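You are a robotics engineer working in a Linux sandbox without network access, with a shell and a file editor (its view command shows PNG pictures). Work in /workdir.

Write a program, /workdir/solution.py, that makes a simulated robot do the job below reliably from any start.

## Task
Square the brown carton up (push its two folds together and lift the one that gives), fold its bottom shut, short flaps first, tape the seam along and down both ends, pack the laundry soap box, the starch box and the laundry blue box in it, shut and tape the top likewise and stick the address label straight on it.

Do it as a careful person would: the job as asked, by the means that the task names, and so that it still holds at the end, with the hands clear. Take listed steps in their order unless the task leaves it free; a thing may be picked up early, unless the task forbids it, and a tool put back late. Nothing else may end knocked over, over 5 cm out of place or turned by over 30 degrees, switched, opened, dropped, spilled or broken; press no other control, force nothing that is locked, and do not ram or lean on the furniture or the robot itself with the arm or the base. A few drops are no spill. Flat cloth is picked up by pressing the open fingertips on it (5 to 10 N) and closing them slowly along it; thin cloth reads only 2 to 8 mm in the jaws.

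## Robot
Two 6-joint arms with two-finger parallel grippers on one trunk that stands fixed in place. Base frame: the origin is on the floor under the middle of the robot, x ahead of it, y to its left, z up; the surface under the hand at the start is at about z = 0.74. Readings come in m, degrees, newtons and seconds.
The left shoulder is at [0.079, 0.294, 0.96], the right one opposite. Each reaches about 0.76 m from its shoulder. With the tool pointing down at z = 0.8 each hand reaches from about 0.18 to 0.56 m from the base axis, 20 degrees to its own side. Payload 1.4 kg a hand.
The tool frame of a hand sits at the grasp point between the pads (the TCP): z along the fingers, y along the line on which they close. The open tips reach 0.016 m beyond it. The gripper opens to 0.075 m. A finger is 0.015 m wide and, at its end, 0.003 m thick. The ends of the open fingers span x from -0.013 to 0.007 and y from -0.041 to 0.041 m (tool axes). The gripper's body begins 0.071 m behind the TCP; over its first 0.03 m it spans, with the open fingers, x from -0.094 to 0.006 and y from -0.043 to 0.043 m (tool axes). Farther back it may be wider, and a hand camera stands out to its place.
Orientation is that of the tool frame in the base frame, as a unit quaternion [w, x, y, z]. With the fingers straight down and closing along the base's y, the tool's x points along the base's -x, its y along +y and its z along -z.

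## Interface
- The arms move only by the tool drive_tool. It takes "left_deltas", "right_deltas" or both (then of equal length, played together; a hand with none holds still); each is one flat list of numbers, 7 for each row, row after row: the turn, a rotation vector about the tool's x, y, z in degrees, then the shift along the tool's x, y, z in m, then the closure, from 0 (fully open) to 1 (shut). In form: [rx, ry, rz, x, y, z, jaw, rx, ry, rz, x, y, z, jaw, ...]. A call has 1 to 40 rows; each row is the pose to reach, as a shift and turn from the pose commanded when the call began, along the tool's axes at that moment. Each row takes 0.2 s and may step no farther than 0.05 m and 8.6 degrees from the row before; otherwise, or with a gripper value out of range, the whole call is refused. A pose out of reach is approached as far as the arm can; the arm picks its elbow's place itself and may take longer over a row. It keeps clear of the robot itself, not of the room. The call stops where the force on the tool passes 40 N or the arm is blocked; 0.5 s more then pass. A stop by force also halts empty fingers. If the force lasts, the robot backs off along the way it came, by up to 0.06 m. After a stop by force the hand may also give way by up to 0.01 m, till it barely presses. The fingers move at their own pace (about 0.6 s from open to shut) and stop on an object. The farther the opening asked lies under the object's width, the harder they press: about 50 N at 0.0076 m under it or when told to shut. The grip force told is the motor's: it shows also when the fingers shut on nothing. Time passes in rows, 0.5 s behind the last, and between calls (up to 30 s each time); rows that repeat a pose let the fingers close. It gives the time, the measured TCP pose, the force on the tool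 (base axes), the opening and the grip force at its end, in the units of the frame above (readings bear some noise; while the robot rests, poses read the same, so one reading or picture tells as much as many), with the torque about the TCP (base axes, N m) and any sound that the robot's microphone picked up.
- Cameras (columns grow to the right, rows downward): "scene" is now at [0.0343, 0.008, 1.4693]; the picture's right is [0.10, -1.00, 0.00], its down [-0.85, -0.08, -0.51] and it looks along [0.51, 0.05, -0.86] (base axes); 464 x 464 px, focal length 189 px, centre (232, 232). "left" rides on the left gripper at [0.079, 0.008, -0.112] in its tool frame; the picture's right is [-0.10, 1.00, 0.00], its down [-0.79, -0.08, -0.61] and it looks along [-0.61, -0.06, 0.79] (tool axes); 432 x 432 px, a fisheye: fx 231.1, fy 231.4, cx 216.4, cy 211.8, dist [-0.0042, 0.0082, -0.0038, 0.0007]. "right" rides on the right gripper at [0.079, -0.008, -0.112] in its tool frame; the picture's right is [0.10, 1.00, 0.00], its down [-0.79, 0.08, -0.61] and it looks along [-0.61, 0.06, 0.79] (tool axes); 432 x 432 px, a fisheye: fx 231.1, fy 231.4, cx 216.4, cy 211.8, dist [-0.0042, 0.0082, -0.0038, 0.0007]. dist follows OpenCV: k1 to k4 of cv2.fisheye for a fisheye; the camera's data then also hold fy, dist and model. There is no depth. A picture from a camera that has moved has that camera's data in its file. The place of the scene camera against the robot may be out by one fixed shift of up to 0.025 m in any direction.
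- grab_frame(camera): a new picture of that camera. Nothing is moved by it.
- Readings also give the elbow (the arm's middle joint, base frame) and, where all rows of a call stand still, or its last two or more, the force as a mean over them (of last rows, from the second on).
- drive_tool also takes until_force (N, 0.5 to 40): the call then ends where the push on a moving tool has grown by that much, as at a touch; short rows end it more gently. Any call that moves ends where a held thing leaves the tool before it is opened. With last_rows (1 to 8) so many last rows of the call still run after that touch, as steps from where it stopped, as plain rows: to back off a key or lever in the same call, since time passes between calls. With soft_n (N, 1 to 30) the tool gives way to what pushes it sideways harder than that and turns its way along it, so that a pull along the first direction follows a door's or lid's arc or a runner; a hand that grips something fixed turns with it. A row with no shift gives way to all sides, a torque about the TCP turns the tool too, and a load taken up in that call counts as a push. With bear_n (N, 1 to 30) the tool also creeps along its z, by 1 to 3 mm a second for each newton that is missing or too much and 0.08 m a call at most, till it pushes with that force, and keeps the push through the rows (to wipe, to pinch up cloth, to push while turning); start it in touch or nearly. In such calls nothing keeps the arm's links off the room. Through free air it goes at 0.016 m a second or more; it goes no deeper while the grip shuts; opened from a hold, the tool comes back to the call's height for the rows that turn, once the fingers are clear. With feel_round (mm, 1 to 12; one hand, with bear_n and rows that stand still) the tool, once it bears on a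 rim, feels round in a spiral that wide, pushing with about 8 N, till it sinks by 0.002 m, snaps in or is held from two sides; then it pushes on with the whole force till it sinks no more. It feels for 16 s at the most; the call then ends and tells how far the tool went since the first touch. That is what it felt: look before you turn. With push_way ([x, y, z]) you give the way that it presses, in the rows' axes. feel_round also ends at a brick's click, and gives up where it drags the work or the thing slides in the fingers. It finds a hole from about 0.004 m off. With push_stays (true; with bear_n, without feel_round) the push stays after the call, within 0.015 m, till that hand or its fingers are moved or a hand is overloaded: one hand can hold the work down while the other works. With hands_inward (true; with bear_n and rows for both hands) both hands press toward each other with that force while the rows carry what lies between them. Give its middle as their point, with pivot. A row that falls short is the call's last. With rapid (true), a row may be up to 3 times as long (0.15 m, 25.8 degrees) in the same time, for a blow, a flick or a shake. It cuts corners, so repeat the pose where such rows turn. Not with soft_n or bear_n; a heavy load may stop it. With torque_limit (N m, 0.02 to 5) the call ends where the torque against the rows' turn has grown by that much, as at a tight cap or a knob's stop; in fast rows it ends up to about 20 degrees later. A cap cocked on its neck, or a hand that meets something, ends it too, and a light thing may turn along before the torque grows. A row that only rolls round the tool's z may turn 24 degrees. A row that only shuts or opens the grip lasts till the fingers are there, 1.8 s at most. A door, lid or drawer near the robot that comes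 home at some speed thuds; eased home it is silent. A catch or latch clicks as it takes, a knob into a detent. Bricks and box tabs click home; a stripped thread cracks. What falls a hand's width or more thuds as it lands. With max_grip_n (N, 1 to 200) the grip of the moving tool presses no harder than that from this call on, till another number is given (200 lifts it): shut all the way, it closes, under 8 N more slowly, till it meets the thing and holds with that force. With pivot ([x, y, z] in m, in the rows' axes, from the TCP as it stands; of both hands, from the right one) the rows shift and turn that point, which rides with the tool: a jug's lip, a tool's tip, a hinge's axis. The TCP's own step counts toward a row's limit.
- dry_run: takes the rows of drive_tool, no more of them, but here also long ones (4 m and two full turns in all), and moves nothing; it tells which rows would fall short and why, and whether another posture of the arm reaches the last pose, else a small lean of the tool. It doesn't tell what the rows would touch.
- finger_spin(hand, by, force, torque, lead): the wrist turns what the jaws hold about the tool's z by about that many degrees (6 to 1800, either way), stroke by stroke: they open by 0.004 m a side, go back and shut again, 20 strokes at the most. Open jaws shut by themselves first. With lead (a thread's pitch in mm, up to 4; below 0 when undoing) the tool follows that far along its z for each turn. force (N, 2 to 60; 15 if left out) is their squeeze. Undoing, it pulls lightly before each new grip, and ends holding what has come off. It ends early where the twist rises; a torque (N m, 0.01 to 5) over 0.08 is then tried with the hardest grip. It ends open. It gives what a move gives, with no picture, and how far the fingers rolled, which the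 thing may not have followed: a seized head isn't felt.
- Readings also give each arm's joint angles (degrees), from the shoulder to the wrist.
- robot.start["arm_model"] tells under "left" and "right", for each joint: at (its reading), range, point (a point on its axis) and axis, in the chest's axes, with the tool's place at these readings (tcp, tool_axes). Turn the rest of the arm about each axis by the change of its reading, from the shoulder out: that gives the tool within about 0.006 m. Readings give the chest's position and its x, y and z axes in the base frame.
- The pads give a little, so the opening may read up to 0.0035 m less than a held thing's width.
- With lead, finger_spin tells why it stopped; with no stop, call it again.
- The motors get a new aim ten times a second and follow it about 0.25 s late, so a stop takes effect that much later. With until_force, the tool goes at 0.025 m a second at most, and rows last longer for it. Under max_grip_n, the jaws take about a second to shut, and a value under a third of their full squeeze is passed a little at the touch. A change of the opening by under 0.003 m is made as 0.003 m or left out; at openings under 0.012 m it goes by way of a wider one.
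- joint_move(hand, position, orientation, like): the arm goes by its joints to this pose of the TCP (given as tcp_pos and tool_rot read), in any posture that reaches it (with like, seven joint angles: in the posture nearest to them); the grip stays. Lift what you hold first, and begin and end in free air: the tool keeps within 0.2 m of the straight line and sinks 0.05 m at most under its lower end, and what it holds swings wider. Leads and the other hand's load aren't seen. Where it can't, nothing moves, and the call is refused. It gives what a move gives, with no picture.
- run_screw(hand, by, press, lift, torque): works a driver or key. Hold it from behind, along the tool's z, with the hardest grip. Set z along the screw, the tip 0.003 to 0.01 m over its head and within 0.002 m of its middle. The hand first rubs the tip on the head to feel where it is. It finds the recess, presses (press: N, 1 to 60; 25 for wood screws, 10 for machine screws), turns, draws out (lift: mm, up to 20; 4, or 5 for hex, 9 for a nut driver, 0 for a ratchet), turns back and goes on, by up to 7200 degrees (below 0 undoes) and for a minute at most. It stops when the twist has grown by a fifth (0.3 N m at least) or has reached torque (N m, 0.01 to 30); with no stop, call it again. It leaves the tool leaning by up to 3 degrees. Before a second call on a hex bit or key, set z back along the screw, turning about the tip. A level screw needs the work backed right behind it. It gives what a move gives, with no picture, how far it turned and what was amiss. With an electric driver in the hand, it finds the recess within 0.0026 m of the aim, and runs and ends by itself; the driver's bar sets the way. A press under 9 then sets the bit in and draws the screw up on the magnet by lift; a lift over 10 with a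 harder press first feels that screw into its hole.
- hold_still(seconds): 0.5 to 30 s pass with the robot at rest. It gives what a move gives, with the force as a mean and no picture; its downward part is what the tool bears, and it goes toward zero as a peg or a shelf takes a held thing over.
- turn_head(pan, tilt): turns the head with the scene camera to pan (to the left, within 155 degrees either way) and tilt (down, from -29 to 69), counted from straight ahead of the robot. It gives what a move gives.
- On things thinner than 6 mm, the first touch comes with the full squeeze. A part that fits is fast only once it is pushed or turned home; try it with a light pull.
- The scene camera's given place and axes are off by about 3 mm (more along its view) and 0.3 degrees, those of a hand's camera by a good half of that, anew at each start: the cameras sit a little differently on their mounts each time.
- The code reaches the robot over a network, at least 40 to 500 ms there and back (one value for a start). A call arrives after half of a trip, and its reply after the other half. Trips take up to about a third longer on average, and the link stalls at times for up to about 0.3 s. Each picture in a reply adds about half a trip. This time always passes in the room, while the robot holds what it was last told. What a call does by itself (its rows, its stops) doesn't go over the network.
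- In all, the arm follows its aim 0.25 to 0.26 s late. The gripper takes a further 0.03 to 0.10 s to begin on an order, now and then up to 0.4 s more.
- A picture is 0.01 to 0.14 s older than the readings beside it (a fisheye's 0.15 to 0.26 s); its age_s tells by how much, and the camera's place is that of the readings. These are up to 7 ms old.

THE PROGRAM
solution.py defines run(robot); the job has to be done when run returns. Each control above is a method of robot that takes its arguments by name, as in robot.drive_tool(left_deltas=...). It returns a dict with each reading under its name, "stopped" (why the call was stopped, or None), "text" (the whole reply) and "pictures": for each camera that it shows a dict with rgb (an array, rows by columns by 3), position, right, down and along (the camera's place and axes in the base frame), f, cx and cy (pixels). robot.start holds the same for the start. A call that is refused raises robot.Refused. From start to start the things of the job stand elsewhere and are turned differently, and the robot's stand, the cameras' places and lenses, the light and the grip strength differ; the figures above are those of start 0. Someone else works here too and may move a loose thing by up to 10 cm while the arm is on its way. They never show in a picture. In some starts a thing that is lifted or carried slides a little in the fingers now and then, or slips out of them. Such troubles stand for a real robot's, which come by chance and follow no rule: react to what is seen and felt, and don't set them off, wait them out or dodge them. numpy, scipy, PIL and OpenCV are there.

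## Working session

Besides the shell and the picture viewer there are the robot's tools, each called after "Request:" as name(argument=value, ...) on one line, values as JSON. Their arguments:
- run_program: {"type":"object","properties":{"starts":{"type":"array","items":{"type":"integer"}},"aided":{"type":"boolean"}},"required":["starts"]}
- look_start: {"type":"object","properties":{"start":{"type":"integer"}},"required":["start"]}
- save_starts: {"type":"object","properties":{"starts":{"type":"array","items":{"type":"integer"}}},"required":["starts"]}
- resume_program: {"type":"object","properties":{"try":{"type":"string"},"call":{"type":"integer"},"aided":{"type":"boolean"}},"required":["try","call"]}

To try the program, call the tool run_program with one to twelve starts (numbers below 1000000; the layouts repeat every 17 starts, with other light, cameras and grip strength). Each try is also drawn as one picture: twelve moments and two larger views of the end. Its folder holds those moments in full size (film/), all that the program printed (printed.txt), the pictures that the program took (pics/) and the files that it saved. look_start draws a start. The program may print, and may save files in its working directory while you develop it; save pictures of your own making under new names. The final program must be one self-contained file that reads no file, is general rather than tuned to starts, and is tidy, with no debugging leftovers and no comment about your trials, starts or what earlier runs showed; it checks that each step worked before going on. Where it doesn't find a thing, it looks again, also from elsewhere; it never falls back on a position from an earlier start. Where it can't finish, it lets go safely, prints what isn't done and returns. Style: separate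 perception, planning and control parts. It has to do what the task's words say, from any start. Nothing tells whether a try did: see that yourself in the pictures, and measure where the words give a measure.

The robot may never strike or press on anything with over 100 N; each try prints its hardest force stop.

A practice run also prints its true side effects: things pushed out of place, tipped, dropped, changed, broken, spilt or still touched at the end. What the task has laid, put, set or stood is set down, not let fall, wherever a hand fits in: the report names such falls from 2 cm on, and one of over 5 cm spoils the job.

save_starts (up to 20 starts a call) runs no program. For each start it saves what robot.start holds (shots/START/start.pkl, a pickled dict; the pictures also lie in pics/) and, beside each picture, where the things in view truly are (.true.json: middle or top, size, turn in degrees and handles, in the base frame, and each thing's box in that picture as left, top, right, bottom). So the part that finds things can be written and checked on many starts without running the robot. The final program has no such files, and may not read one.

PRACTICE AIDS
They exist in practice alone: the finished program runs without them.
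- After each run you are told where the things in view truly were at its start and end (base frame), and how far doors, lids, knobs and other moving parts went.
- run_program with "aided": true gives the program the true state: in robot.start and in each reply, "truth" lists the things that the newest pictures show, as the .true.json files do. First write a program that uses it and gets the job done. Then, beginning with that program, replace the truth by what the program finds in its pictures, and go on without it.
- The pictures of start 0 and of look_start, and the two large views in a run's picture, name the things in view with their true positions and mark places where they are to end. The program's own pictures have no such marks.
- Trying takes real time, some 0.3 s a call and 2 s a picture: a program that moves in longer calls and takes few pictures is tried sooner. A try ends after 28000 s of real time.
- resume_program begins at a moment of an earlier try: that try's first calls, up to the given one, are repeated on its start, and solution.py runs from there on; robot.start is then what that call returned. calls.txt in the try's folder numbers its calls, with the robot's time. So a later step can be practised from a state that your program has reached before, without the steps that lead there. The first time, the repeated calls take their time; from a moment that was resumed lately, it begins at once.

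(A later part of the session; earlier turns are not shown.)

```bash
cd /workdir && cat lib/45_scene.py lib/50_planning.py lib/54_places.py
```

```text
RESTING = vec(1, 1, 0, 0, 0, 600)   # how a thing on the table can stray, for each metre of doubt
GRIPPED = vec(0.003, 0.004, 0.002, 1.5, 4, 3)   # how a thing can sit in a hand, in the tool's axes


class Scene:
    """All that is known of the room, kept up to date from pictures."""

    def __init__(self, start):
        self.arms = self.left, self.right = Arm("left"), Arm("right")
        self.mount = Mount()
        self.carton, self.gun, self.feeder, self.leaflet = Carton(), tape_gun(), label_feeder(), leaflet()
        self.boxes = [packet("laundry soap box", (0.085, 0.048, 0.030), GREEN), packet("starch box", (0.075, 0.046, 0.036), RED),
                      packet("laundry blue box", (0.060, 0.042, 0.034), BLUE)]
        self.marks = {self.leaflet: WHITE, self.gun: ORANGE, self.carton: BROWN, self.feeder: WHITE,
                      **{box: box.parts()[0].colour for box in self.boxes}}
        self.table = None
        self.doubted = set()
        self.belief = Belief([self.mount, *self.arms, *self.marks])
        for unknown in (self.mount, *self.arms):
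            self.belief.renew(unknown, unknown.SPREAD)
        self.read(start)
        self.lens = {arm: arm.reading.inv() * View(start["pictures"][arm.name]).given for arm in self.arms}
        self.seen_from = {arm: arm.reading for arm in self.arms}

    def read(self, reply):
        for arm in self.arms:
            turn = Rotation.from_quat(np.roll(reply[arm.name + "_tool_rot"], -1)).as_matrix()
            arm.reading, arm.opening = Pose(reply[arm.name + "_tcp_pos"], turn), reply[arm.name + "_opening"]

    def things(self):
        return [thing for thing in self.marks if thing.found]

    def held_by(self, arm):
        return [thing for thing in self.marks if thing.holder is arm]

    def put(self, thing, pose, doubt):
        thing.put(pose)
        thing.found = True
        self.doubted.discard(thing)
        self.belief.renew(thing, RESTING * doubt + vec(0, 0, 0.0005, 0.1, 0.1, 0))

    def hold(self, thing, arm):
        thing.put(thing.pose, arm)
        self.belief.renew(thing, GRIPPED)

    def expect(self, slot, angle, doubt):
        """Tells what an angle of the carton should now be."""
        self.carton.values[slot] = angle
        self.belief.renew(self.carton, [doubt], slot)

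    def bodies(self):
        return np.vstack([arm.body() for arm in self.arms])

    def absorb(self, view, arm=None):
        """Learns from a view of the scene camera or of an arm's camera, but not from things that are not where they should be.

        Returns for each thing how much of its border is in view and the share of it that was found.
        """
        if arm:
            arm.reading = view.given * self.lens[arm].inv()
        for moved in (other for other in self.arms if other is arm or self.held_by(other)):
            shift, turn = moved.reading.gap(self.seen_from[moved])
            self.seen_from[moved] = moved.reading
            self.belief.loosen(moved, moved.DRIFT * min(1.5, 0.4 + shift / 0.15 + turn / 40))

        def learn(things):
            return self.belief.update(view, arm or self.mount, lambda: arm.pose * self.lens[arm] if arm else self.mount.true(view.given), things, self.bodies)

        before, seen = self.belief.snapshot(), learn(self.things())
        strays = {thing for thing, (count, share) in seen.items() if count >= 20 and share < 0.3}
        self.doubted = strays | {thing for thing in self.doubted if seen.get(thing, (0,))[0] < 20}
        if strays:
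            self.belief.restore(before)
            if len(strays) < len(seen):
                seen.update(learn([thing for thing in seen if thing not in strays]))
        return seen

    def imagine(self, pose, angles):
        """The same scene with a squared carton at `pose` whose flaps {(end, wall): angle} are folded."""
        scene, carton = copy.copy(self), Carton()
        carton.put(pose)
        carton.found, carton.values[SQUARE] = True, 90
        for flap, angle in angles.items():
            carton.values[carton.slot(*flap)] = angle
        scene.carton, scene.marks = carton, {carton if thing is self.carton else thing: colour for thing, colour in self.marks.items()}
        return scene

    def discover(self, view, wanted):
        """Searches a view of the scene camera for the table and the wanted things; returns those that it doesn't show."""
        view.pose = self.mount.true(view.given)
        self.table = self.table or find_table(view)
        if self.table is None:
            return wanted
        pixels = np.moveaxis(np.mgrid[:view.rgb.shape[0]:4, :view.rgb.shape[1]:4][::-1], 0, -1) + 1.5
        behind = view.hidden(view.on_level(pixels, TABLE_Z).reshape(-1, 3), self.bodies()).reshape(pixels.shape[:2])
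        behind = np.kron(behind, np.ones((4, 4), bool))[:view.rgb.shape[0], :view.rgb.shape[1]]
        for thing in wanted:
            thing.found = False
        for thing in (thing for thing in self.marks if thing in wanted):
            taken = paint(view, [block for other in self.things() for block in other.blocks() if thing is not self.carton]) >= 0
            pose = search(view, thing, self.marks[thing], self.table, behind | ndimage.binary_dilation(taken, iterations=2))
            if pose:
                self.put(thing, pose, 0.012)
        seen = self.absorb(view)
        for thing in wanted:
            thing.found = thing.found and seen[thing][1] > 0.3
        return [thing for thing in wanted if not thing.found]


# ============================================================================
# Planning: free ways, and the choice among ways to do a thing
# ============================================================================

class Failed(Exception):
    pass


TRUNK = [Block(Pose((0, 0, 0.7)), (0.33, 0.8, 0.32)), Block(Pose((0, 0, 1.0)), (0.1, 0.1, 1.2))]
UNSEEN = Block(Pose((0.6, 0, 0.7)), (0.9, 2, 0.28))   # kept clear of until the table has been looked at
TIPS = 8   # so many of a hand's balls belong to its fingertips
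SHUT_HAND, OPEN_HAND = hand_balls(0), hand_balls(FULL_OPENING)


class Room:
    """Blocks and balls to keep clear of."""

    def __init__(self, blocks, balls=None):
        self.solids, self.balls = Solids(blocks), balls

    @classmethod
    def of(cls, scene, arm, without=(), balls=None):
        """All that stands in an arm's way, the other arm included unless `balls` stand for it."""
        things = [thing for thing in scene.things() if thing not in without and (arm is None or thing.holder is not arm)]
        blocks = TRUNK + [block for thing in things for block in thing.hull()] + [scene.table or UNSEEN] * (scene.table not in without)
        others = [other.body() for other in scene.arms if arm not in (other, None) and other not in without]
        return cls(blocks, others[0] if others and balls is None else balls)

    def gap(self, balls):
        gap = self.solids.gap(balls)
        if self.balls is None:
            return gap
        return min(gap, float((cdist(balls[:, :3], self.balls[:, :3]) - balls[:, 3:] - self.balls[:, 3]).min()))


def joint_line(a, b, step=4.0):
    return np.linspace(a, b, 2 + int(np.abs(b - a).max() / step))


def find_way(start, goal, gap_at, wanted=0.03):
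    """Postures from start to goal between which the arm keeps `wanted` clear, or as clear as at the ends; or None."""
    ends = [(start, gap_at(start)), (goal, gap_at(goal))]

    def clear(a, b):
        line = joint_line(a, b, 3.0)
        return all(gap_at(joints) >= min([wanted] + [gap - 0.003 + 0.001 * np.abs(joints - end).max() for end, gap in ends])
                   for joints in line[np.argsort(np.abs(np.linspace(-1, 1, len(line))))])

    if clear(start, goal):
        return [start, goal]
    random = np.random.default_rng(0)
    trees = [[[start]], [[goal]]]
    for attempt in range(600):
        own, other = trees[attempt % 2], trees[1 - attempt % 2]
        branch = own[random.integers(len(own))]
        toward = (other[0][0] - branch[-1]) * random.uniform(0, 0.6) * random.integers(2)
        via = branch[-1] + toward + random.normal(vec(0, -10, -8, 0, 0, 0), min(8 + attempt / 6, 30)) * random.uniform(0.3, 1)
        via = np.clip(via, JOINT_LOW + 5, JOINT_HIGH - 5)
        if not clear(branch[-1], via):
            continue
        own.append(branch + [via])
        for rest in (other[0], min(other, key=lambda way: np.abs(way[-1] - via).max())):
            if clear(via, rest[-1]):
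                way = own[-1] + rest[::-1]
                return way[::-1] if attempt % 2 else way
    return None


Choice = namedtuple("Choice", "cost arm plan values")
NO_CHOICE = Choice(45.0, None, None, None)


def lack(have, wanted):
    return (1 - min(have, wanted) / wanted) ** 2


def ranked(cost, *values):
    """Values with a cost that grows by `cost` for each step away from the first."""
    return [(cost * abs((value - values[0]) / (values[1] - values[0])), value) for value in values]


def around(middle, step, count, cost):
    return ranked(cost, middle, *(middle + side * step * i for i in range(1, count + 1) for side in (1, -1)))


def choose(arm, build, room, near=None, hand=SHUT_HAND, best=NO_CHOICE, **ranges):
    """The best plan that `build` makes from the ranked values, judged by the reach and the clearance of its key poses.

    `build` returns a plan and its key poses. `near` is what the fingertips may touch and the rest of the hand may come close to.
    """
    options = [(sum(cost for cost, _ in option), [value for _, value in option]) for option in product(*ranges.values())]
    for cost, values in sorted(options, key=lambda option: option[0]):
        if cost >= best.cost:
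            break
        values = dict(zip(ranges, values))
        plan, poses = build(**values)
        postures, margin = [], 99.0
        for pose in poses:
            joints, own_margin = arm.solve(pose)
            postures.append(joints)
            margin = min(margin, own_margin)
            if margin < 0:
                break
        cost += 14 * lack(margin, 15)
        if plan is None or margin < 0 or cost >= best.cost:
            continue
        bodies = [arm.balls(joints, hand) for joints in postures]
        cost += 25 * lack(room.gap(np.vstack(bodies)), 0.025)
        if near and cost < best.cost:
            cost += 15 * lack(near.gap(np.vstack([body[TIPS:len(hand)] for body in bodies])), 0.012)
        if cost < best.cost:
            best = Choice(cost, arm, plan, values)
    return best


def need(choice, what):
    if choice.plan is None:
        raise Failed(f"no hand can {what}")
    return choice


def body_at(arm, poses, hand=SHUT_HAND):
    return np.vstack([arm.balls(arm.solve(pose)[0], hand) for pose in poses])


# ============================================================================
# Planning: where to work
# ============================================================================

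WORK_PLACE, WORK_HEADING = vec(0.41, -0.15), -52


def plan_gun_move(scene, goal):
    """The grip, with the camera on the handle's side, by which the gun goes to one of the ranked poses `goal`."""
    def build(goal, tilt):
        grip = handle_grip(0, tilt)
        return (grip, goal), [(pose * grip).backed(back) for pose in (goal, scene.gun.pose) for back in (0, 0.07)]

    room = Room.of(scene, scene.right, (scene.gun, scene.table, scene.left))
    return need(choose(scene.right, build, room, hand=OPEN_HAND, goal=goal, tilt=ranked(0.5, 15, 25, 5, 35)), "move the tape gun")


def gun_rests(scene):
    """Ranked poses, clear of the work, from which the gun can be taken with the taping grip."""
    room, rests = Room.of(scene, None, (scene.gun, scene.table)), []
    for x, y, yaw in product(np.arange(0.26, 0.58, 0.04), np.arange(-0.74, -0.44, 0.04), range(-180, 180, 15)):
        rest = Pose((x, y, TABLE_Z + scene.gun.height), rot(Z, yaw))
        margin = scene.right.margin(rest * TAPING_GRIP, (rest * TAPING_GRIP).backed(0.07))
        if margin > 5 and on_table(scene, scene.gun.hull(rest)[1].corners(), 0.04):
            balls = cover(scene.gun.hull(rest))
            apart = np.linalg.norm(balls[:, :2] - WORK_PLACE, axis=1).min()
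            cost = 14 * lack(margin, 15) + 20 * lack(room.gap(balls), 0.09) + 20 * lack(apart - 0.25, 0.1)
            rests.append((cost + 5 * norm(rest.p - scene.gun.pose.p) + rest.gap(scene.gun.pose)[1] / 100, rest))
    return rests


def work_costs(scene, pose, end):
    """The costs of all that is done to that end of the carton at `pose`, one after the other."""
    done = {(BOTTOM, wall): 90 for wall in range(4) if end == TOP}
    opened = scene.imagine(pose, done)
    half_shut = scene.imagine(pose, {**done, **{(end, wall): 85 for wall in SHORT_WALLS}})
    shut = scene.imagine(pose, {**done, **{(end, wall): 90 for wall in range(4)}})
    yield 14 * lack(scene.right.margin(*(gun_at(seam_of(shut.carton, end), *key) * TAPING_GRIP for key in GUN_KEYS)), 15)
    yield plan_pincer(shut, end).cost
    yield plan_anchor(shut, end).cost
    yield sum(choice.cost for choice in plan_long_flaps(half_shut, end))
    for wall in SHORT_WALLS:
        yield plan_stroke(opened, end, wall).cost
    if end == BOTTOM:
        yield sum(choice.cost for choice in plan_squeeze(shut)[1])
        return
    yield plan_label(shut).cost
    for box in scene.boxes:
        yield plan_packing(opened, box, None, [scene.right]).cost


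def plan_work_place(scene, end, plan_getting_there):
    """The choice that `plan_getting_there` gives for the pose at which the work on that end goes best."""
    room, places = Room.of(scene, None, (scene.carton, scene.table)), []
    for dx, dy, turn in product((0, 0.03, -0.03, 0.06, -0.06, 0.09), (0, 0.04, -0.04, 0.08, -0.08, -0.12), (0, 8, -8, 16, -16)):
        pose = standing(WORK_PLACE + (dx, dy), WORK_HEADING + turn, end)
        if on_table(scene, Block(pose, (LENGTH, WIDTH, 0.1)).corners(), 0.015):
            apron = cover([Block(Pose((*pose.p[:2], TABLE_Z + 0.03), pose.R), (LENGTH, WIDTH, 0))])
            places.append((25 * lack(room.gap(apron), 0.07) + 20 * math.hypot(dx, dy) + abs(turn) / 10, pose))
    best = Choice(2 * NO_CHOICE.cost, None, None, None)
    for count, (cost, pose) in enumerate(sorted(places, key=lambda place: place[0])):
        if best.cost < 24 + count:
            break
        try:
            for part in work_costs(scene, pose, end):
                cost += part
                if cost > best.cost:
                    break
            else:
                choice = plan_getting_there(scene, end, pose)
                best = min(best, choice._replace(cost=cost + choice.cost), key=lambda choice: choice.cost)
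        except Failed:
            continue
    return need(best, "bring the carton to a place of work")
```

```bash
cd /workdir && cat lib/52_moves.py; for r in runs/061*; do echo $r; cat $r/s/index; done; ls runs | tail -8; head -5 runs/063*/log.txt
```

```text
# ============================================================================
# Planning: the moves of the job. A plan gives poses from what is known when it is called.
# ============================================================================


def tip_on(point, R):
    """The pose with axes R whose shut fingertips stand on the level of `point`."""
    return tool_at(point + (0.007 * abs(R[2, 0]) + 0.003 * abs(R[2, 1])) * Z, R, TIP)


def plan_squaring(scene, last):
    """A finger at each fold of the flat carton. The plans give the pose and the fold's place for an angle of the carton."""
    carton = scene.carton

    def finger(arm, along, slide, fore, lean, turn, high_lean):
        def at(angle, out=0.0, up=0.0):
            slid = carton.pose * Pose(-slide * ramp(angle, 30, 85) * X)
            fold = vec(LENGTH / 2, -CARD, along) if arm.side > 0 else vec(-LENGTH / 2 - WIDTH * cos(angle), WIDTH * sin(angle), along)
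            point = slid(fold + vec(arm.side * (out + 0.003), up - WIDTH / 2, 0))
            outward = np.interp(angle, (12, 75), (lean, high_lean))
            return tip_on(point, slid.R @ rot(Y, turn) @ rot(Z, -arm.side * outward) @ rot(X, -fore) @ frame(-Y, -Z)), point

        return at, (at(*key)[0] for key in ((0, 0.012), (0, 0.012, 0.04), (45,), (90,), (90, 0.03, 0.03) if arm.side > 0 else (last,)))

    def overhang(slide):
        shape = Carton()
        shape.values[SQUARE] = last
        return others.gap(cover(shape.blocks(carton.pose * Pose(-slide * X))))

    others, table = Room.of(scene, None, (carton, scene.table)), Room([scene.table])
    best = (2 * NO_CHOICE.cost, NO_CHOICE, NO_CHOICE)
    for (cost_a, along), (cost_b, slide) in product(around(0, 0.03, 1, 1.5), ranked(0.5, 0.07, 0.1, 0.04, 0.13, 0.0)):
        cost = cost_a + cost_b + 25 * lack(overhang(slide), 0.02)
        choices = []
        for arm in scene.arms:
            if cost < best[0]:
                choices.append(choose(arm, lambda arm=arm, along=along, slide=slide, **values: finger(arm, along, slide, **values), others, table,
                                      fore=ranked(1.0, 15, 0, 30, 45), turn=around(0, 25, 1, 2.0),
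                                      lean=ranked(1.0, 30, 20, 40, 50) if arm.side > 0 else ranked(1.0, 10, 0, 20, 30, 40),
                                      high_lean=ranked(1.0, 35, 45, 55, 65) if arm.side > 0 else ranked(1.0, 35, 25, 45)))
                cost += choices[-1].cost + NO_CHOICE.cost * (choices[-1].plan is None)
        if cost < best[0]:
            best = (cost, *choices, slide)
    return need(best[1], "reach the left fold"), need(best[2], "reach the right fold"), best[3]


def standing(place, yaw, end):
    """The carton's pose on the table with that end up; with its bottom up it stands on the top flaps."""
    return Pose((*place[:2], TABLE_Z + HEIGHT / 2 + (FLAP if end == BOTTOM else CARD / 2)), frame(end * Z, heading(yaw)))


def resting(carton, place, R, lift=0.0):
    """The carton's pose with axes R whose lowest corner is `lift` over the table."""
    lowest = min(block.corners()[:, 2].min() for block in carton.blocks(Pose(R=R)))
    return Pose((*place[:2], TABLE_Z + lift - lowest), R)


def swept_cost(scene, poses):
    room = Room.of(scene, None, (scene.carton, scene.table))
    return 25 * lack(room.gap(np.vstack([cover(scene.carton.blocks(pose)) for pose in poses])), 0.02)


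def pinch(skew, camera, along, height):
    """The tool in a flap's frame as it pinches the flap: from the free edge at `skew` 0, from an end at 90."""
    return tool_at(vec(along, 0, height), rot(Y, skew) @ frame(-Z, camera * X), vec(0, 0, 0.012))


def upper_wall(carton):
    return max(range(4), key=lambda wall: (carton.pose * carton.wall(wall)[0]).p[2])


Turn = namedtuple("Turn", "entry poses goal")


def plan_turn(scene, end, goal):
    """One hand pinches the upper flap of the lying carton and stands the carton up at `goal`, or half a turn from it."""
    carton, wall = scene.carton, upper_wall(scene.carton)
    start, axis = carton.pose, cross(end * carton.pose.z, Z)
    times, others = np.linspace(0, 1, 11), Room(carton.blocks_but(end, wall))

    def build(way, camera, skew, bend, ease):
        grip = pinch(skew, camera, 0, 0.03)
        poses = [pose * carton.flap(end, wall, angle) * grip for pose, angle in zip(way[1:], np.interp(times, (0, ease), (bend, 0)))]

        def entry(depth):
            """The open hand with its tips so far in from the flap's edge, and the pinch."""
            held = carton.pose * carton.flap(end, wall, bend) * grip
            flap = carton.pose * carton.flap(end, wall, carton.angle(end, wall))
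            return tool_at(flap(vec(0, 0, FLAP - depth)), held.R, TIP), held

        if others.gap(carried(entry(0.04)[0], OPEN_HAND)) < 0.004:
            return None, ()
        return Turn(entry, poses + [way[-1] * carton.flap(end, wall, 0) * grip], way[-1]), [entry(-0.02)[0], *poses[::2], poses[-1]]

    best = NO_CHOICE
    for flip, wait, lift in product((0, 180), (0.0, 0.3, 0.6), (0.015, 0.05)):
        yaw = wrap(yaw_of(goal.x) + flip - yaw_of(rot(axis, 90) @ start.x))
        if abs(yaw) < 130:
            turns = [rot(Z, yaw * ramp(t, wait, 1)) @ rot(axis, 90 * ramp(t, 0, 0.8)) @ start.R for t in times]
            way = [start] + [resting(carton, start.p + t * (goal.p - start.p), R, lift * ramp(t, 0, 0.2)) for t, R in zip(times, turns)]
            way.append(goal.turned(rot(Z, flip)))
            cost = swept_cost(scene, way[2:]) + 30 * lift
            for arm in scene.arms:
                best = choose(arm, build, Room.of(scene, arm, (carton, *scene.arms)), best=best, way=[(cost, way)], camera=ranked(0, 1, -1),
                              skew=around(0, 12, 4, 1.0), bend=ranked(1.0, -25, -35, -15, -45, -5), ease=ranked(0.2, 0.5, 0.9))
    return need(best, "stand the carton up")


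def crease_moment(wall, angle):
    return (0.55 if wall in SHORT_WALLS else 0.8) * math.radians(0.384 * angle + 4.7)


FINGER_BACK = unit((-0.045, 0, -0.05))
STROKE = (0, 10, 20, 30, 41, 52, 62, 72, 80, 90, 100, 112, 124, 134)   # far past shut, since the crease springs back


def plan_stroke(scene, end, wall):
    """The sloping back of the shut fingers rides a short flap down. The plan gives the pose and the load for an angle."""
    carton = scene.carton

    def build(side, along, roll):
        def at(angle):
            hinge, flap = carton.pose * carton.hinge(end, wall), carton.pose * carton.flap(end, wall, angle)
            tilt = np.interp(angle, (0, 50, 70, 80, 100, 122), (27, 37, 40, 38, 28, 20))
            lap = 0.024 * (angle <= 42 + tilt)
            point = flap(vec(along, -CARD / 2, FLAP - 0.024 + lap))
            force = 1.0 + crease_moment(wall, max(angle, 12)) / max(hinge.inv()(point)[1], 0.017)
            R = rot(hinge.y, side) @ pointing(yaw_of(hinge.y), -tilt, roll)
            return tool_at(point, R, TIP - 0.008 * X + lap * FINGER_BACK), (-force * Z, point)

        return at, (at(angle)[0] for angle in (70, 0, 50, STROKE[-1]))

    best = NO_CHOICE
    for arm in scene.arms[::-1]:
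        best = choose(arm, build, Room.of(scene, arm, (carton, *scene.arms)), Room(carton.blocks_but(end, *SHORT_WALLS)), best=best,
                      side=around(0, 8, 3, 0.7), along=around(0, 0.01, 2, 0.8), roll=around(0, 15, 2, 0.7))
    return need(best, "fold a short flap")


def plan_holding(scene, end, wall):
    """The right hand's open fingers hold both short flaps down next to the long flap `wall`. The plan takes the height."""
    carton = scene.carton

    def build(lean, inset, turn):
        def at(height):
            hinge = carton.pose * carton.hinge(end, wall)
            return tool_at(hinge(vec(0, inset, height)), pointing(yaw_of(hinge.y) + turn, lean), TIP - 0.003 * X)

        return at, (at(0), at(0.09))

    room, near = Room.of(scene, scene.right, (carton, scene.left)), Room(carton.blocks_but(end, *SHORT_WALLS))
    return need(choose(scene.right, build, room, near, OPEN_HAND, lean=around(15, 8, 2, 1.0), inset=ranked(1.0, 0.04, 0.047, 0.033),
                       turn=around(0, 12, 1, 2.0)), "hold the short flaps")


def plan_push(scene, arm, end, wall, balls):
    """The shut fingertips push a long flap down from outside. The plan gives pose, point and the way of the push for an angle."""
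    carton = scene.carton

    def build(along, fore, lean):
        def at(angle, off=0.0):
            seam, flap = seam_of(carton, end), carton.pose * carton.flap(end, wall, angle)
            point = flap(vec(0, -CARD / 2 - 0.002 - off, np.interp(angle, (50, 90), (0.06, 0.052)))) + along * seam.x
            inward = (carton.pose * carton.hinge(end, wall)).y
            R = rot(cross(inward, Z), lean) @ pointing(yaw_of(seam.x), fore) if arm.side > 0 else pointing(yaw_of(inward), lean, fore - 45)
            return tool_at(point, R, TIP - 0.002 * Z - 0.005 * (R[:, 0] @ flap.y) * -X), point, flap.y

        return at, (at(90)[0], at(45)[0], at(carton.angle(end, wall), 0.015)[0])

    room = Room.of(scene, arm, (carton, *scene.arms), balls)
    return need(choose(arm, build, room, Room(carton.blocks_but(end, wall, *SHORT_WALLS)), along=around(-0.02 * arm.side - 0.02, 0.02, 1, 0.5),
                       fore=around(45, 10, 2, 0.5), lean=around(35, 8, 2, 0.7)), "fold a long flap")


def long_walls(carton):
    """The long wall on the left arm's side, then the other."""
    return sorted(LONG_WALLS, key=lambda wall: -(carton.pose * carton.wall(wall)[0]).p @ seam_of(carton, TOP).y)


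def plan_long_flaps(scene, end):
    """The holding of the short flaps, the left hand's push on the first long flap and the right hand's on the second."""
    first, second = long_walls(scene.carton)
    holding = plan_holding(scene, end, second)
    push = plan_push(scene, scene.left, end, first, body_at(scene.right, [holding.plan(0)], OPEN_HAND))
    return holding, push, plan_push(scene, scene.right, end, second, body_at(scene.left, [push.plan(90)[0]]))


def seam_of(carton, end):
    """A frame on the middle of the shut flaps, with x to the end that is far from the left arm and z up."""
    pose = carton.pose
    return Pose(pose(end * (HEIGHT + CARD) / 2 * Z), frame(Z, pose.x * np.sign(pose.x @ heading(-50))))


def plan_pincer(scene, end):
    """The left hand's fingers press both long flaps down at the near end. The plan gives pose, point and opening for an angle."""
    def build(tilt, along):
        def at(angle, up=0.0):
            seam = seam_of(scene.carton, end)
            point = seam(vec(along, 0, 0.058 * cos(angle) + CARD / 2 * (sin(angle) - 1) + up))
            opening = min(2 * (FLAP - 0.058 * sin(angle)) + CARD * cos(angle), FULL_OPENING)
            return tool_at(point, pointing(yaw_of(seam.x), tilt), TIP + 0.002 * X), point, opening

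        return at, (at(90)[0], at(43, 0.03)[0])

    room = Room.of(scene, scene.left, (scene.carton, scene.gun, scene.right), gun_sweep(scene, end, GUN_KEYS[:4]))
    return need(choose(scene.left, build, room, hand=hand_balls(0.03), tilt=around(45, 7, 3, 0.5), along=ranked(1.0, -0.055, -0.065, -0.045)),
                "hold the seam")


def plan_touch(scene, arm, points, balls):
    """A pose in which the shut fingertips stand on one of the ranked points of the carton, with the arm clear of `balls`."""
    def build(point, azimuth, tilt):
        pose = tip_on(point, pointing(azimuth, tilt))
        return pose, (pose, pose.shifted(0.04 * Z))

    room = Room.of(scene, arm, (scene.carton, scene.gun, *scene.arms), balls)
    return need(choose(arm, build, room, point=points, azimuth=around(yaw_of(points[0][1] - arm.mount), 12, 5, 0.2),
                       tilt=ranked(0.7, 10, 25, 40, 50, 58, 65)), "press on the carton")


def gun_at(seam, x, z, lean):
    """The gun's pose with its roller at x, z of the seam's frame, leaning toward the near end."""
    return seam * tool_at(vec(x, 0, z), rot(Y, -lean) @ frame(-Y, -Z), ROLLER)


GUN_KEYS = ((0.135, -0.03, 14), (0.116, -0.045, 11), (0.1, 0.018, 13), (0.025, 0.012, 20), (-0.035, 0.012, 28),
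            (-0.096, 0.012, 42), (-0.12, 0.005, 57), (-0.116, -0.055, 53), (-0.123, -0.06, 38))


def handle_grip(turn, tilt):
    """The tool in the gun's frame, tilted toward the nose; at `turn` 180 the camera rides on the nose's side."""
    return Pose((-0.055, HANDLE.pose.p[1], -0.002), pointing(0, tilt, turn))


TAPING_GRIP = handle_grip(180, 15)


def gun_sweep(scene, end, keys):
    """Balls over the right arm and the gun at these places along the seam."""
    seam, load = seam_of(scene.carton, end), np.vstack([hand_balls(0.02), carried(TAPING_GRIP.inv(), scene.gun.balls())])
    return body_at(scene.right, [gun_at(seam, *key) * TAPING_GRIP for key in keys], load)


def plan_anchor(scene, end):
    """The left hand holds the carton down beside the tape while the gun goes down the near end."""
    seam = seam_of(scene.carton, end)
    points = [(cost, seam(vec(x, 0.054, 0))) for cost, x in ranked(1.0, -0.03, 0.0, -0.06, 0.03)]
    return plan_touch(scene, scene.left, points, gun_sweep(scene, end, GUN_KEYS[3:]))


SQUEEZE_OPENING = 0.055
SQUEEZING_HAND = hand_balls(SQUEEZE_OPENING)


def plan_squeeze(scene):
    """Both hands hold the carton by two opposite walls and lay it over, with the open flaps to the robot.

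    Returns the carton's way and each hand's choice, whose plan gives the hand's pose at a pose of the carton.
    """
    carton, start = scene.carton, scene.carton.pose
    best = (2 * NO_CHOICE.cost, None, [NO_CHOICE])
    walls = Room(carton.blocks())
    for (axis, span), (cost_a, yaw), (cost_b, slide) in product(((start.x, LENGTH), (start.y, WIDTH)), around(0, 20, 2, 0.7), ranked(1.0, 0.03, 0, 0.06)):
        left = axis * np.sign(axis[1])
        ahead = cross(left, Z)
        way = [resting(carton, start.p + t * slide * X, rot(Z, yaw * ramp(t, 0, 0.5)) @ rot(left, 90 * t) @ start.R, 0.015) for t in np.linspace(0, 1, 7)]
        way = [start, *way, way[-1].shifted(-0.015 * Z)]
        cost, choices = cost_a + cost_b + swept_cost(scene, way), []
        for arm in scene.arms:
            def build(inward, dip, camera, outward=arm.side * left, ahead=ahead, span=span, way=way):
                R = frame(cos(inward) * (cos(dip) * ahead - sin(dip) * Z) - sin(inward) * outward, camera * outward)

                def at(pose, out=0.0):
                    return pose * Pose(R=start.R.T) * tool_at(outward * (span / 2 + CARD + out + 0.007 * cos(inward)), R, TIP)

                if walls.gap(carried(at(start), SQUEEZING_HAND[TIPS:])) < 0.004:
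                    return None, ()
                return at, [at(start, 0.025), *(at(pose) for pose in way[1::2]), at(way[-1], 0.03)]

            if cost < best[0]:
                choices.append(choose(arm, build, Room.of(scene, arm, (carton, *scene.arms)), hand=SQUEEZING_HAND,
                                      inward=ranked(0.7, 65, 75, 55, 45, 85, 35), dip=around(15, 15, 3, 0.5), camera=ranked(0, 1, -1)))
                cost += choices[-1].cost + NO_CHOICE.cost * (choices[-1].plan is None)
        if cost < best[0]:
            best = (cost, way, choices)
    return best[1], [need(choice, "lay the carton over") for choice in best[2]]


BOX_DEPTH = 0.014
SLOTS = (vec(-0.04, 0.0), vec(0.047, 0.029), vec(0.047, -0.03))


def box_grip(box, turn, tilt):
    """The tool in a box's frame; with a tilt below 0 the camera is raised."""
    return tool_at((box.height - BOX_DEPTH) * Z, pointing(turn, tilt), TIP)


def box_width(box, turn):
    return box.parts()[0].size[1 if turn % 180 == 0 else 0]


Carry = namedtuple("Carry", "grip width above goal")


def plan_packing(scene, box, pose, arms):
    """Takes a box from `pose`, if that is given, to its place in the carton. `above` and `goal` give the box's poses."""
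    carton, slot = scene.carton, SLOTS[scene.boxes.index(box)]
    width = box_width(box, 0)

    def build(turn, tilt, lean, splay, swing):
        grip, side = box_grip(box, turn, tilt), np.sign(slot[1])
        R = rot(X, side * lean) @ rot(Z, turn + 180 * (slot[0] > 0) + side * splay)
        level = 1.5 * CARD + 0.006 - HEIGHT / 2 + box.height * cos(lean) + width / 2 * sin(lean)
        above = Pose((slot[0], slot[1] / 2, HEIGHT / 2 + FLAP + box.height + 0.02), rot(X, swing) @ R)
        plan = Carry(grip, width, lambda: carton.pose * above, lambda: carton.pose * Pose((*slot, level), R))
        keys = [plan.above().toward(plan.goal(), t) for t in (0, 0.6, 1)] + ([pose, pose.shifted(0.06 * Z)] if pose else [])
        return plan, [key * grip for key in keys]

    best = NO_CHOICE
    for arm in arms:
        room, near = Room.of(scene, arm, (box, carton, scene.table, *scene.arms)), Room(carton.blocks() + [scene.table])
        best = choose(arm, build, room, near, hand_balls(width + 0.006), best, turn=ranked(0, 0, 180), tilt=around(-19, 4, 1, 0.3),
                      lean=ranked(0.5, 8, 14) if slot[1] else [(0, 0)], splay=ranked(1.0, 5, 9) if slot[1] else [(0, 0)], swing=around(0, 12, 1, 1.0))
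    return best


def plan_handing_on(scene, box):
    """Takes a box to a free place from which it can be packed."""
    size, room = box.parts()[0].size, Room.of(scene, None, (box, scene.table))
    spots = [Pose((x, y, box.pose.p[2]), rot(Z, yaw)) for x in np.arange(0.24, 0.52, 0.03) for y in np.arange(-0.15, 0.2, 0.03)
             for yaw in range(0, 180, 30)]
    spots = [(10 * norm(spot.p[:2] - (0.36, 0.02)) + 20 * lack(room.gap(cover(box.hull(spot))), 0.05), spot) for spot in spots
             if on_table(scene, box.hull(spot)[0].corners(), 0.02)]
    best = NO_CHOICE
    for cost, spot in sorted(spots, key=lambda item: item[0])[:60]:
        if cost < best.cost:
            cost += plan_packing(scene, box, spot, scene.arms).cost

        def build(flip, turn, tilt, spot=spot):
            grip, goal = box_grip(box, turn, tilt), spot.turned(rot(Z, flip))
            plan = Carry(grip, box_width(box, turn), lambda: goal.shifted(0.06 * Z), lambda: goal)
            return plan, (box.pose * grip, box.pose.shifted(0.06 * Z) * grip, goal * grip, plan.above() * grip)

        for arm in scene.arms:
            best = choose(arm, build, Room.of(scene, arm, (box, scene.table, *scene.arms)), Room([scene.table]), OPEN_HAND, best,
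                          flip=[(cost, 0), (cost, 180)], turn=ranked(0, 0, 180) + [(3, 90), (3, 270)] * (size[0] < 0.065),
                          tilt=ranked(0.5, 10, 20, 0, 30, -10, 40, 50))
    return need(best, f"take the {box.name}")


def on_table(scene, points, margin):
    return bool(np.all(np.abs(scene.table.pose.inv()(points)[:, :2]) < scene.table.size[:2] / 2 - margin))


def label_place(carton):
    """Where the label is to lie: square on the top, with the end that the hand holds toward the robot."""
    return seam_of(carton, TOP) * Pose((0, 0.025, 0.001), rot(Z, -90))


def plan_label(scene):
    """The left hand's pose in the label's frame: one with which it takes the label's free end and lays it on the carton."""
    source, place = scene.feeder.pose * LABEL.pose, label_place(scene.carton)

    def build(yaw, tilt, camera):
        R = frame(cos(tilt) * heading(90 + yaw) - sin(tilt) * Z, camera * heading(yaw))
        grip = tool_at(vec(np.clip(yaw / 30, -1, 1) * 0.022, 0.009 - LABEL.size[1] / 2, 0), R, vec(0, 0, 0.012))
        keys = [source * grip, (source * grip).backed(0.04), place * grip, (place * grip).backed(0.04), (place * grip).shifted(0.07 * Z)]
        return grip, keys

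    room = Room.of(scene, scene.left, (scene.feeder, scene.carton, scene.right))
    return need(choose(scene.left, build, room, hand=hand_balls(0.026), yaw=around(0, 15, 3, 1.5), tilt=ranked(2.0, 14, 19, 24, 29),
                       camera=ranked(0, 1, -1)), "take the label")
runs/061_start0
0 0 0.0
1 4 8.1
2 20 29.2
runs/061_start12
0 0 0.0
1 4 7.5
2 20 27.9
runs/061_start14
0 0 0.0
1 4 7.7
2 20 27.7
runs/061_start9
0 0 0.0
1 4 7.2
2 20 25.8
060_start8
060_start9
061_start0
061_start12
061_start14
061_start9
062_start14
063_start14
20 # ===== 2 square the carton up real 0
20 # plan_squaring left c2.0 fore=30 turn=0 lean=20 high_lean=35 right c0.0 fore=15 turn=0 lean=10 high_lean=35 (0s)
21 t35 drive L29 L[0.483 -0.059 0.810 F 0 -0 2 o0.0] 
22 look left carton 108/0.10 A 2 0 0 0 0 0 0 0 0
22 # FAILED Failed('the carton is not where it should be') 
```

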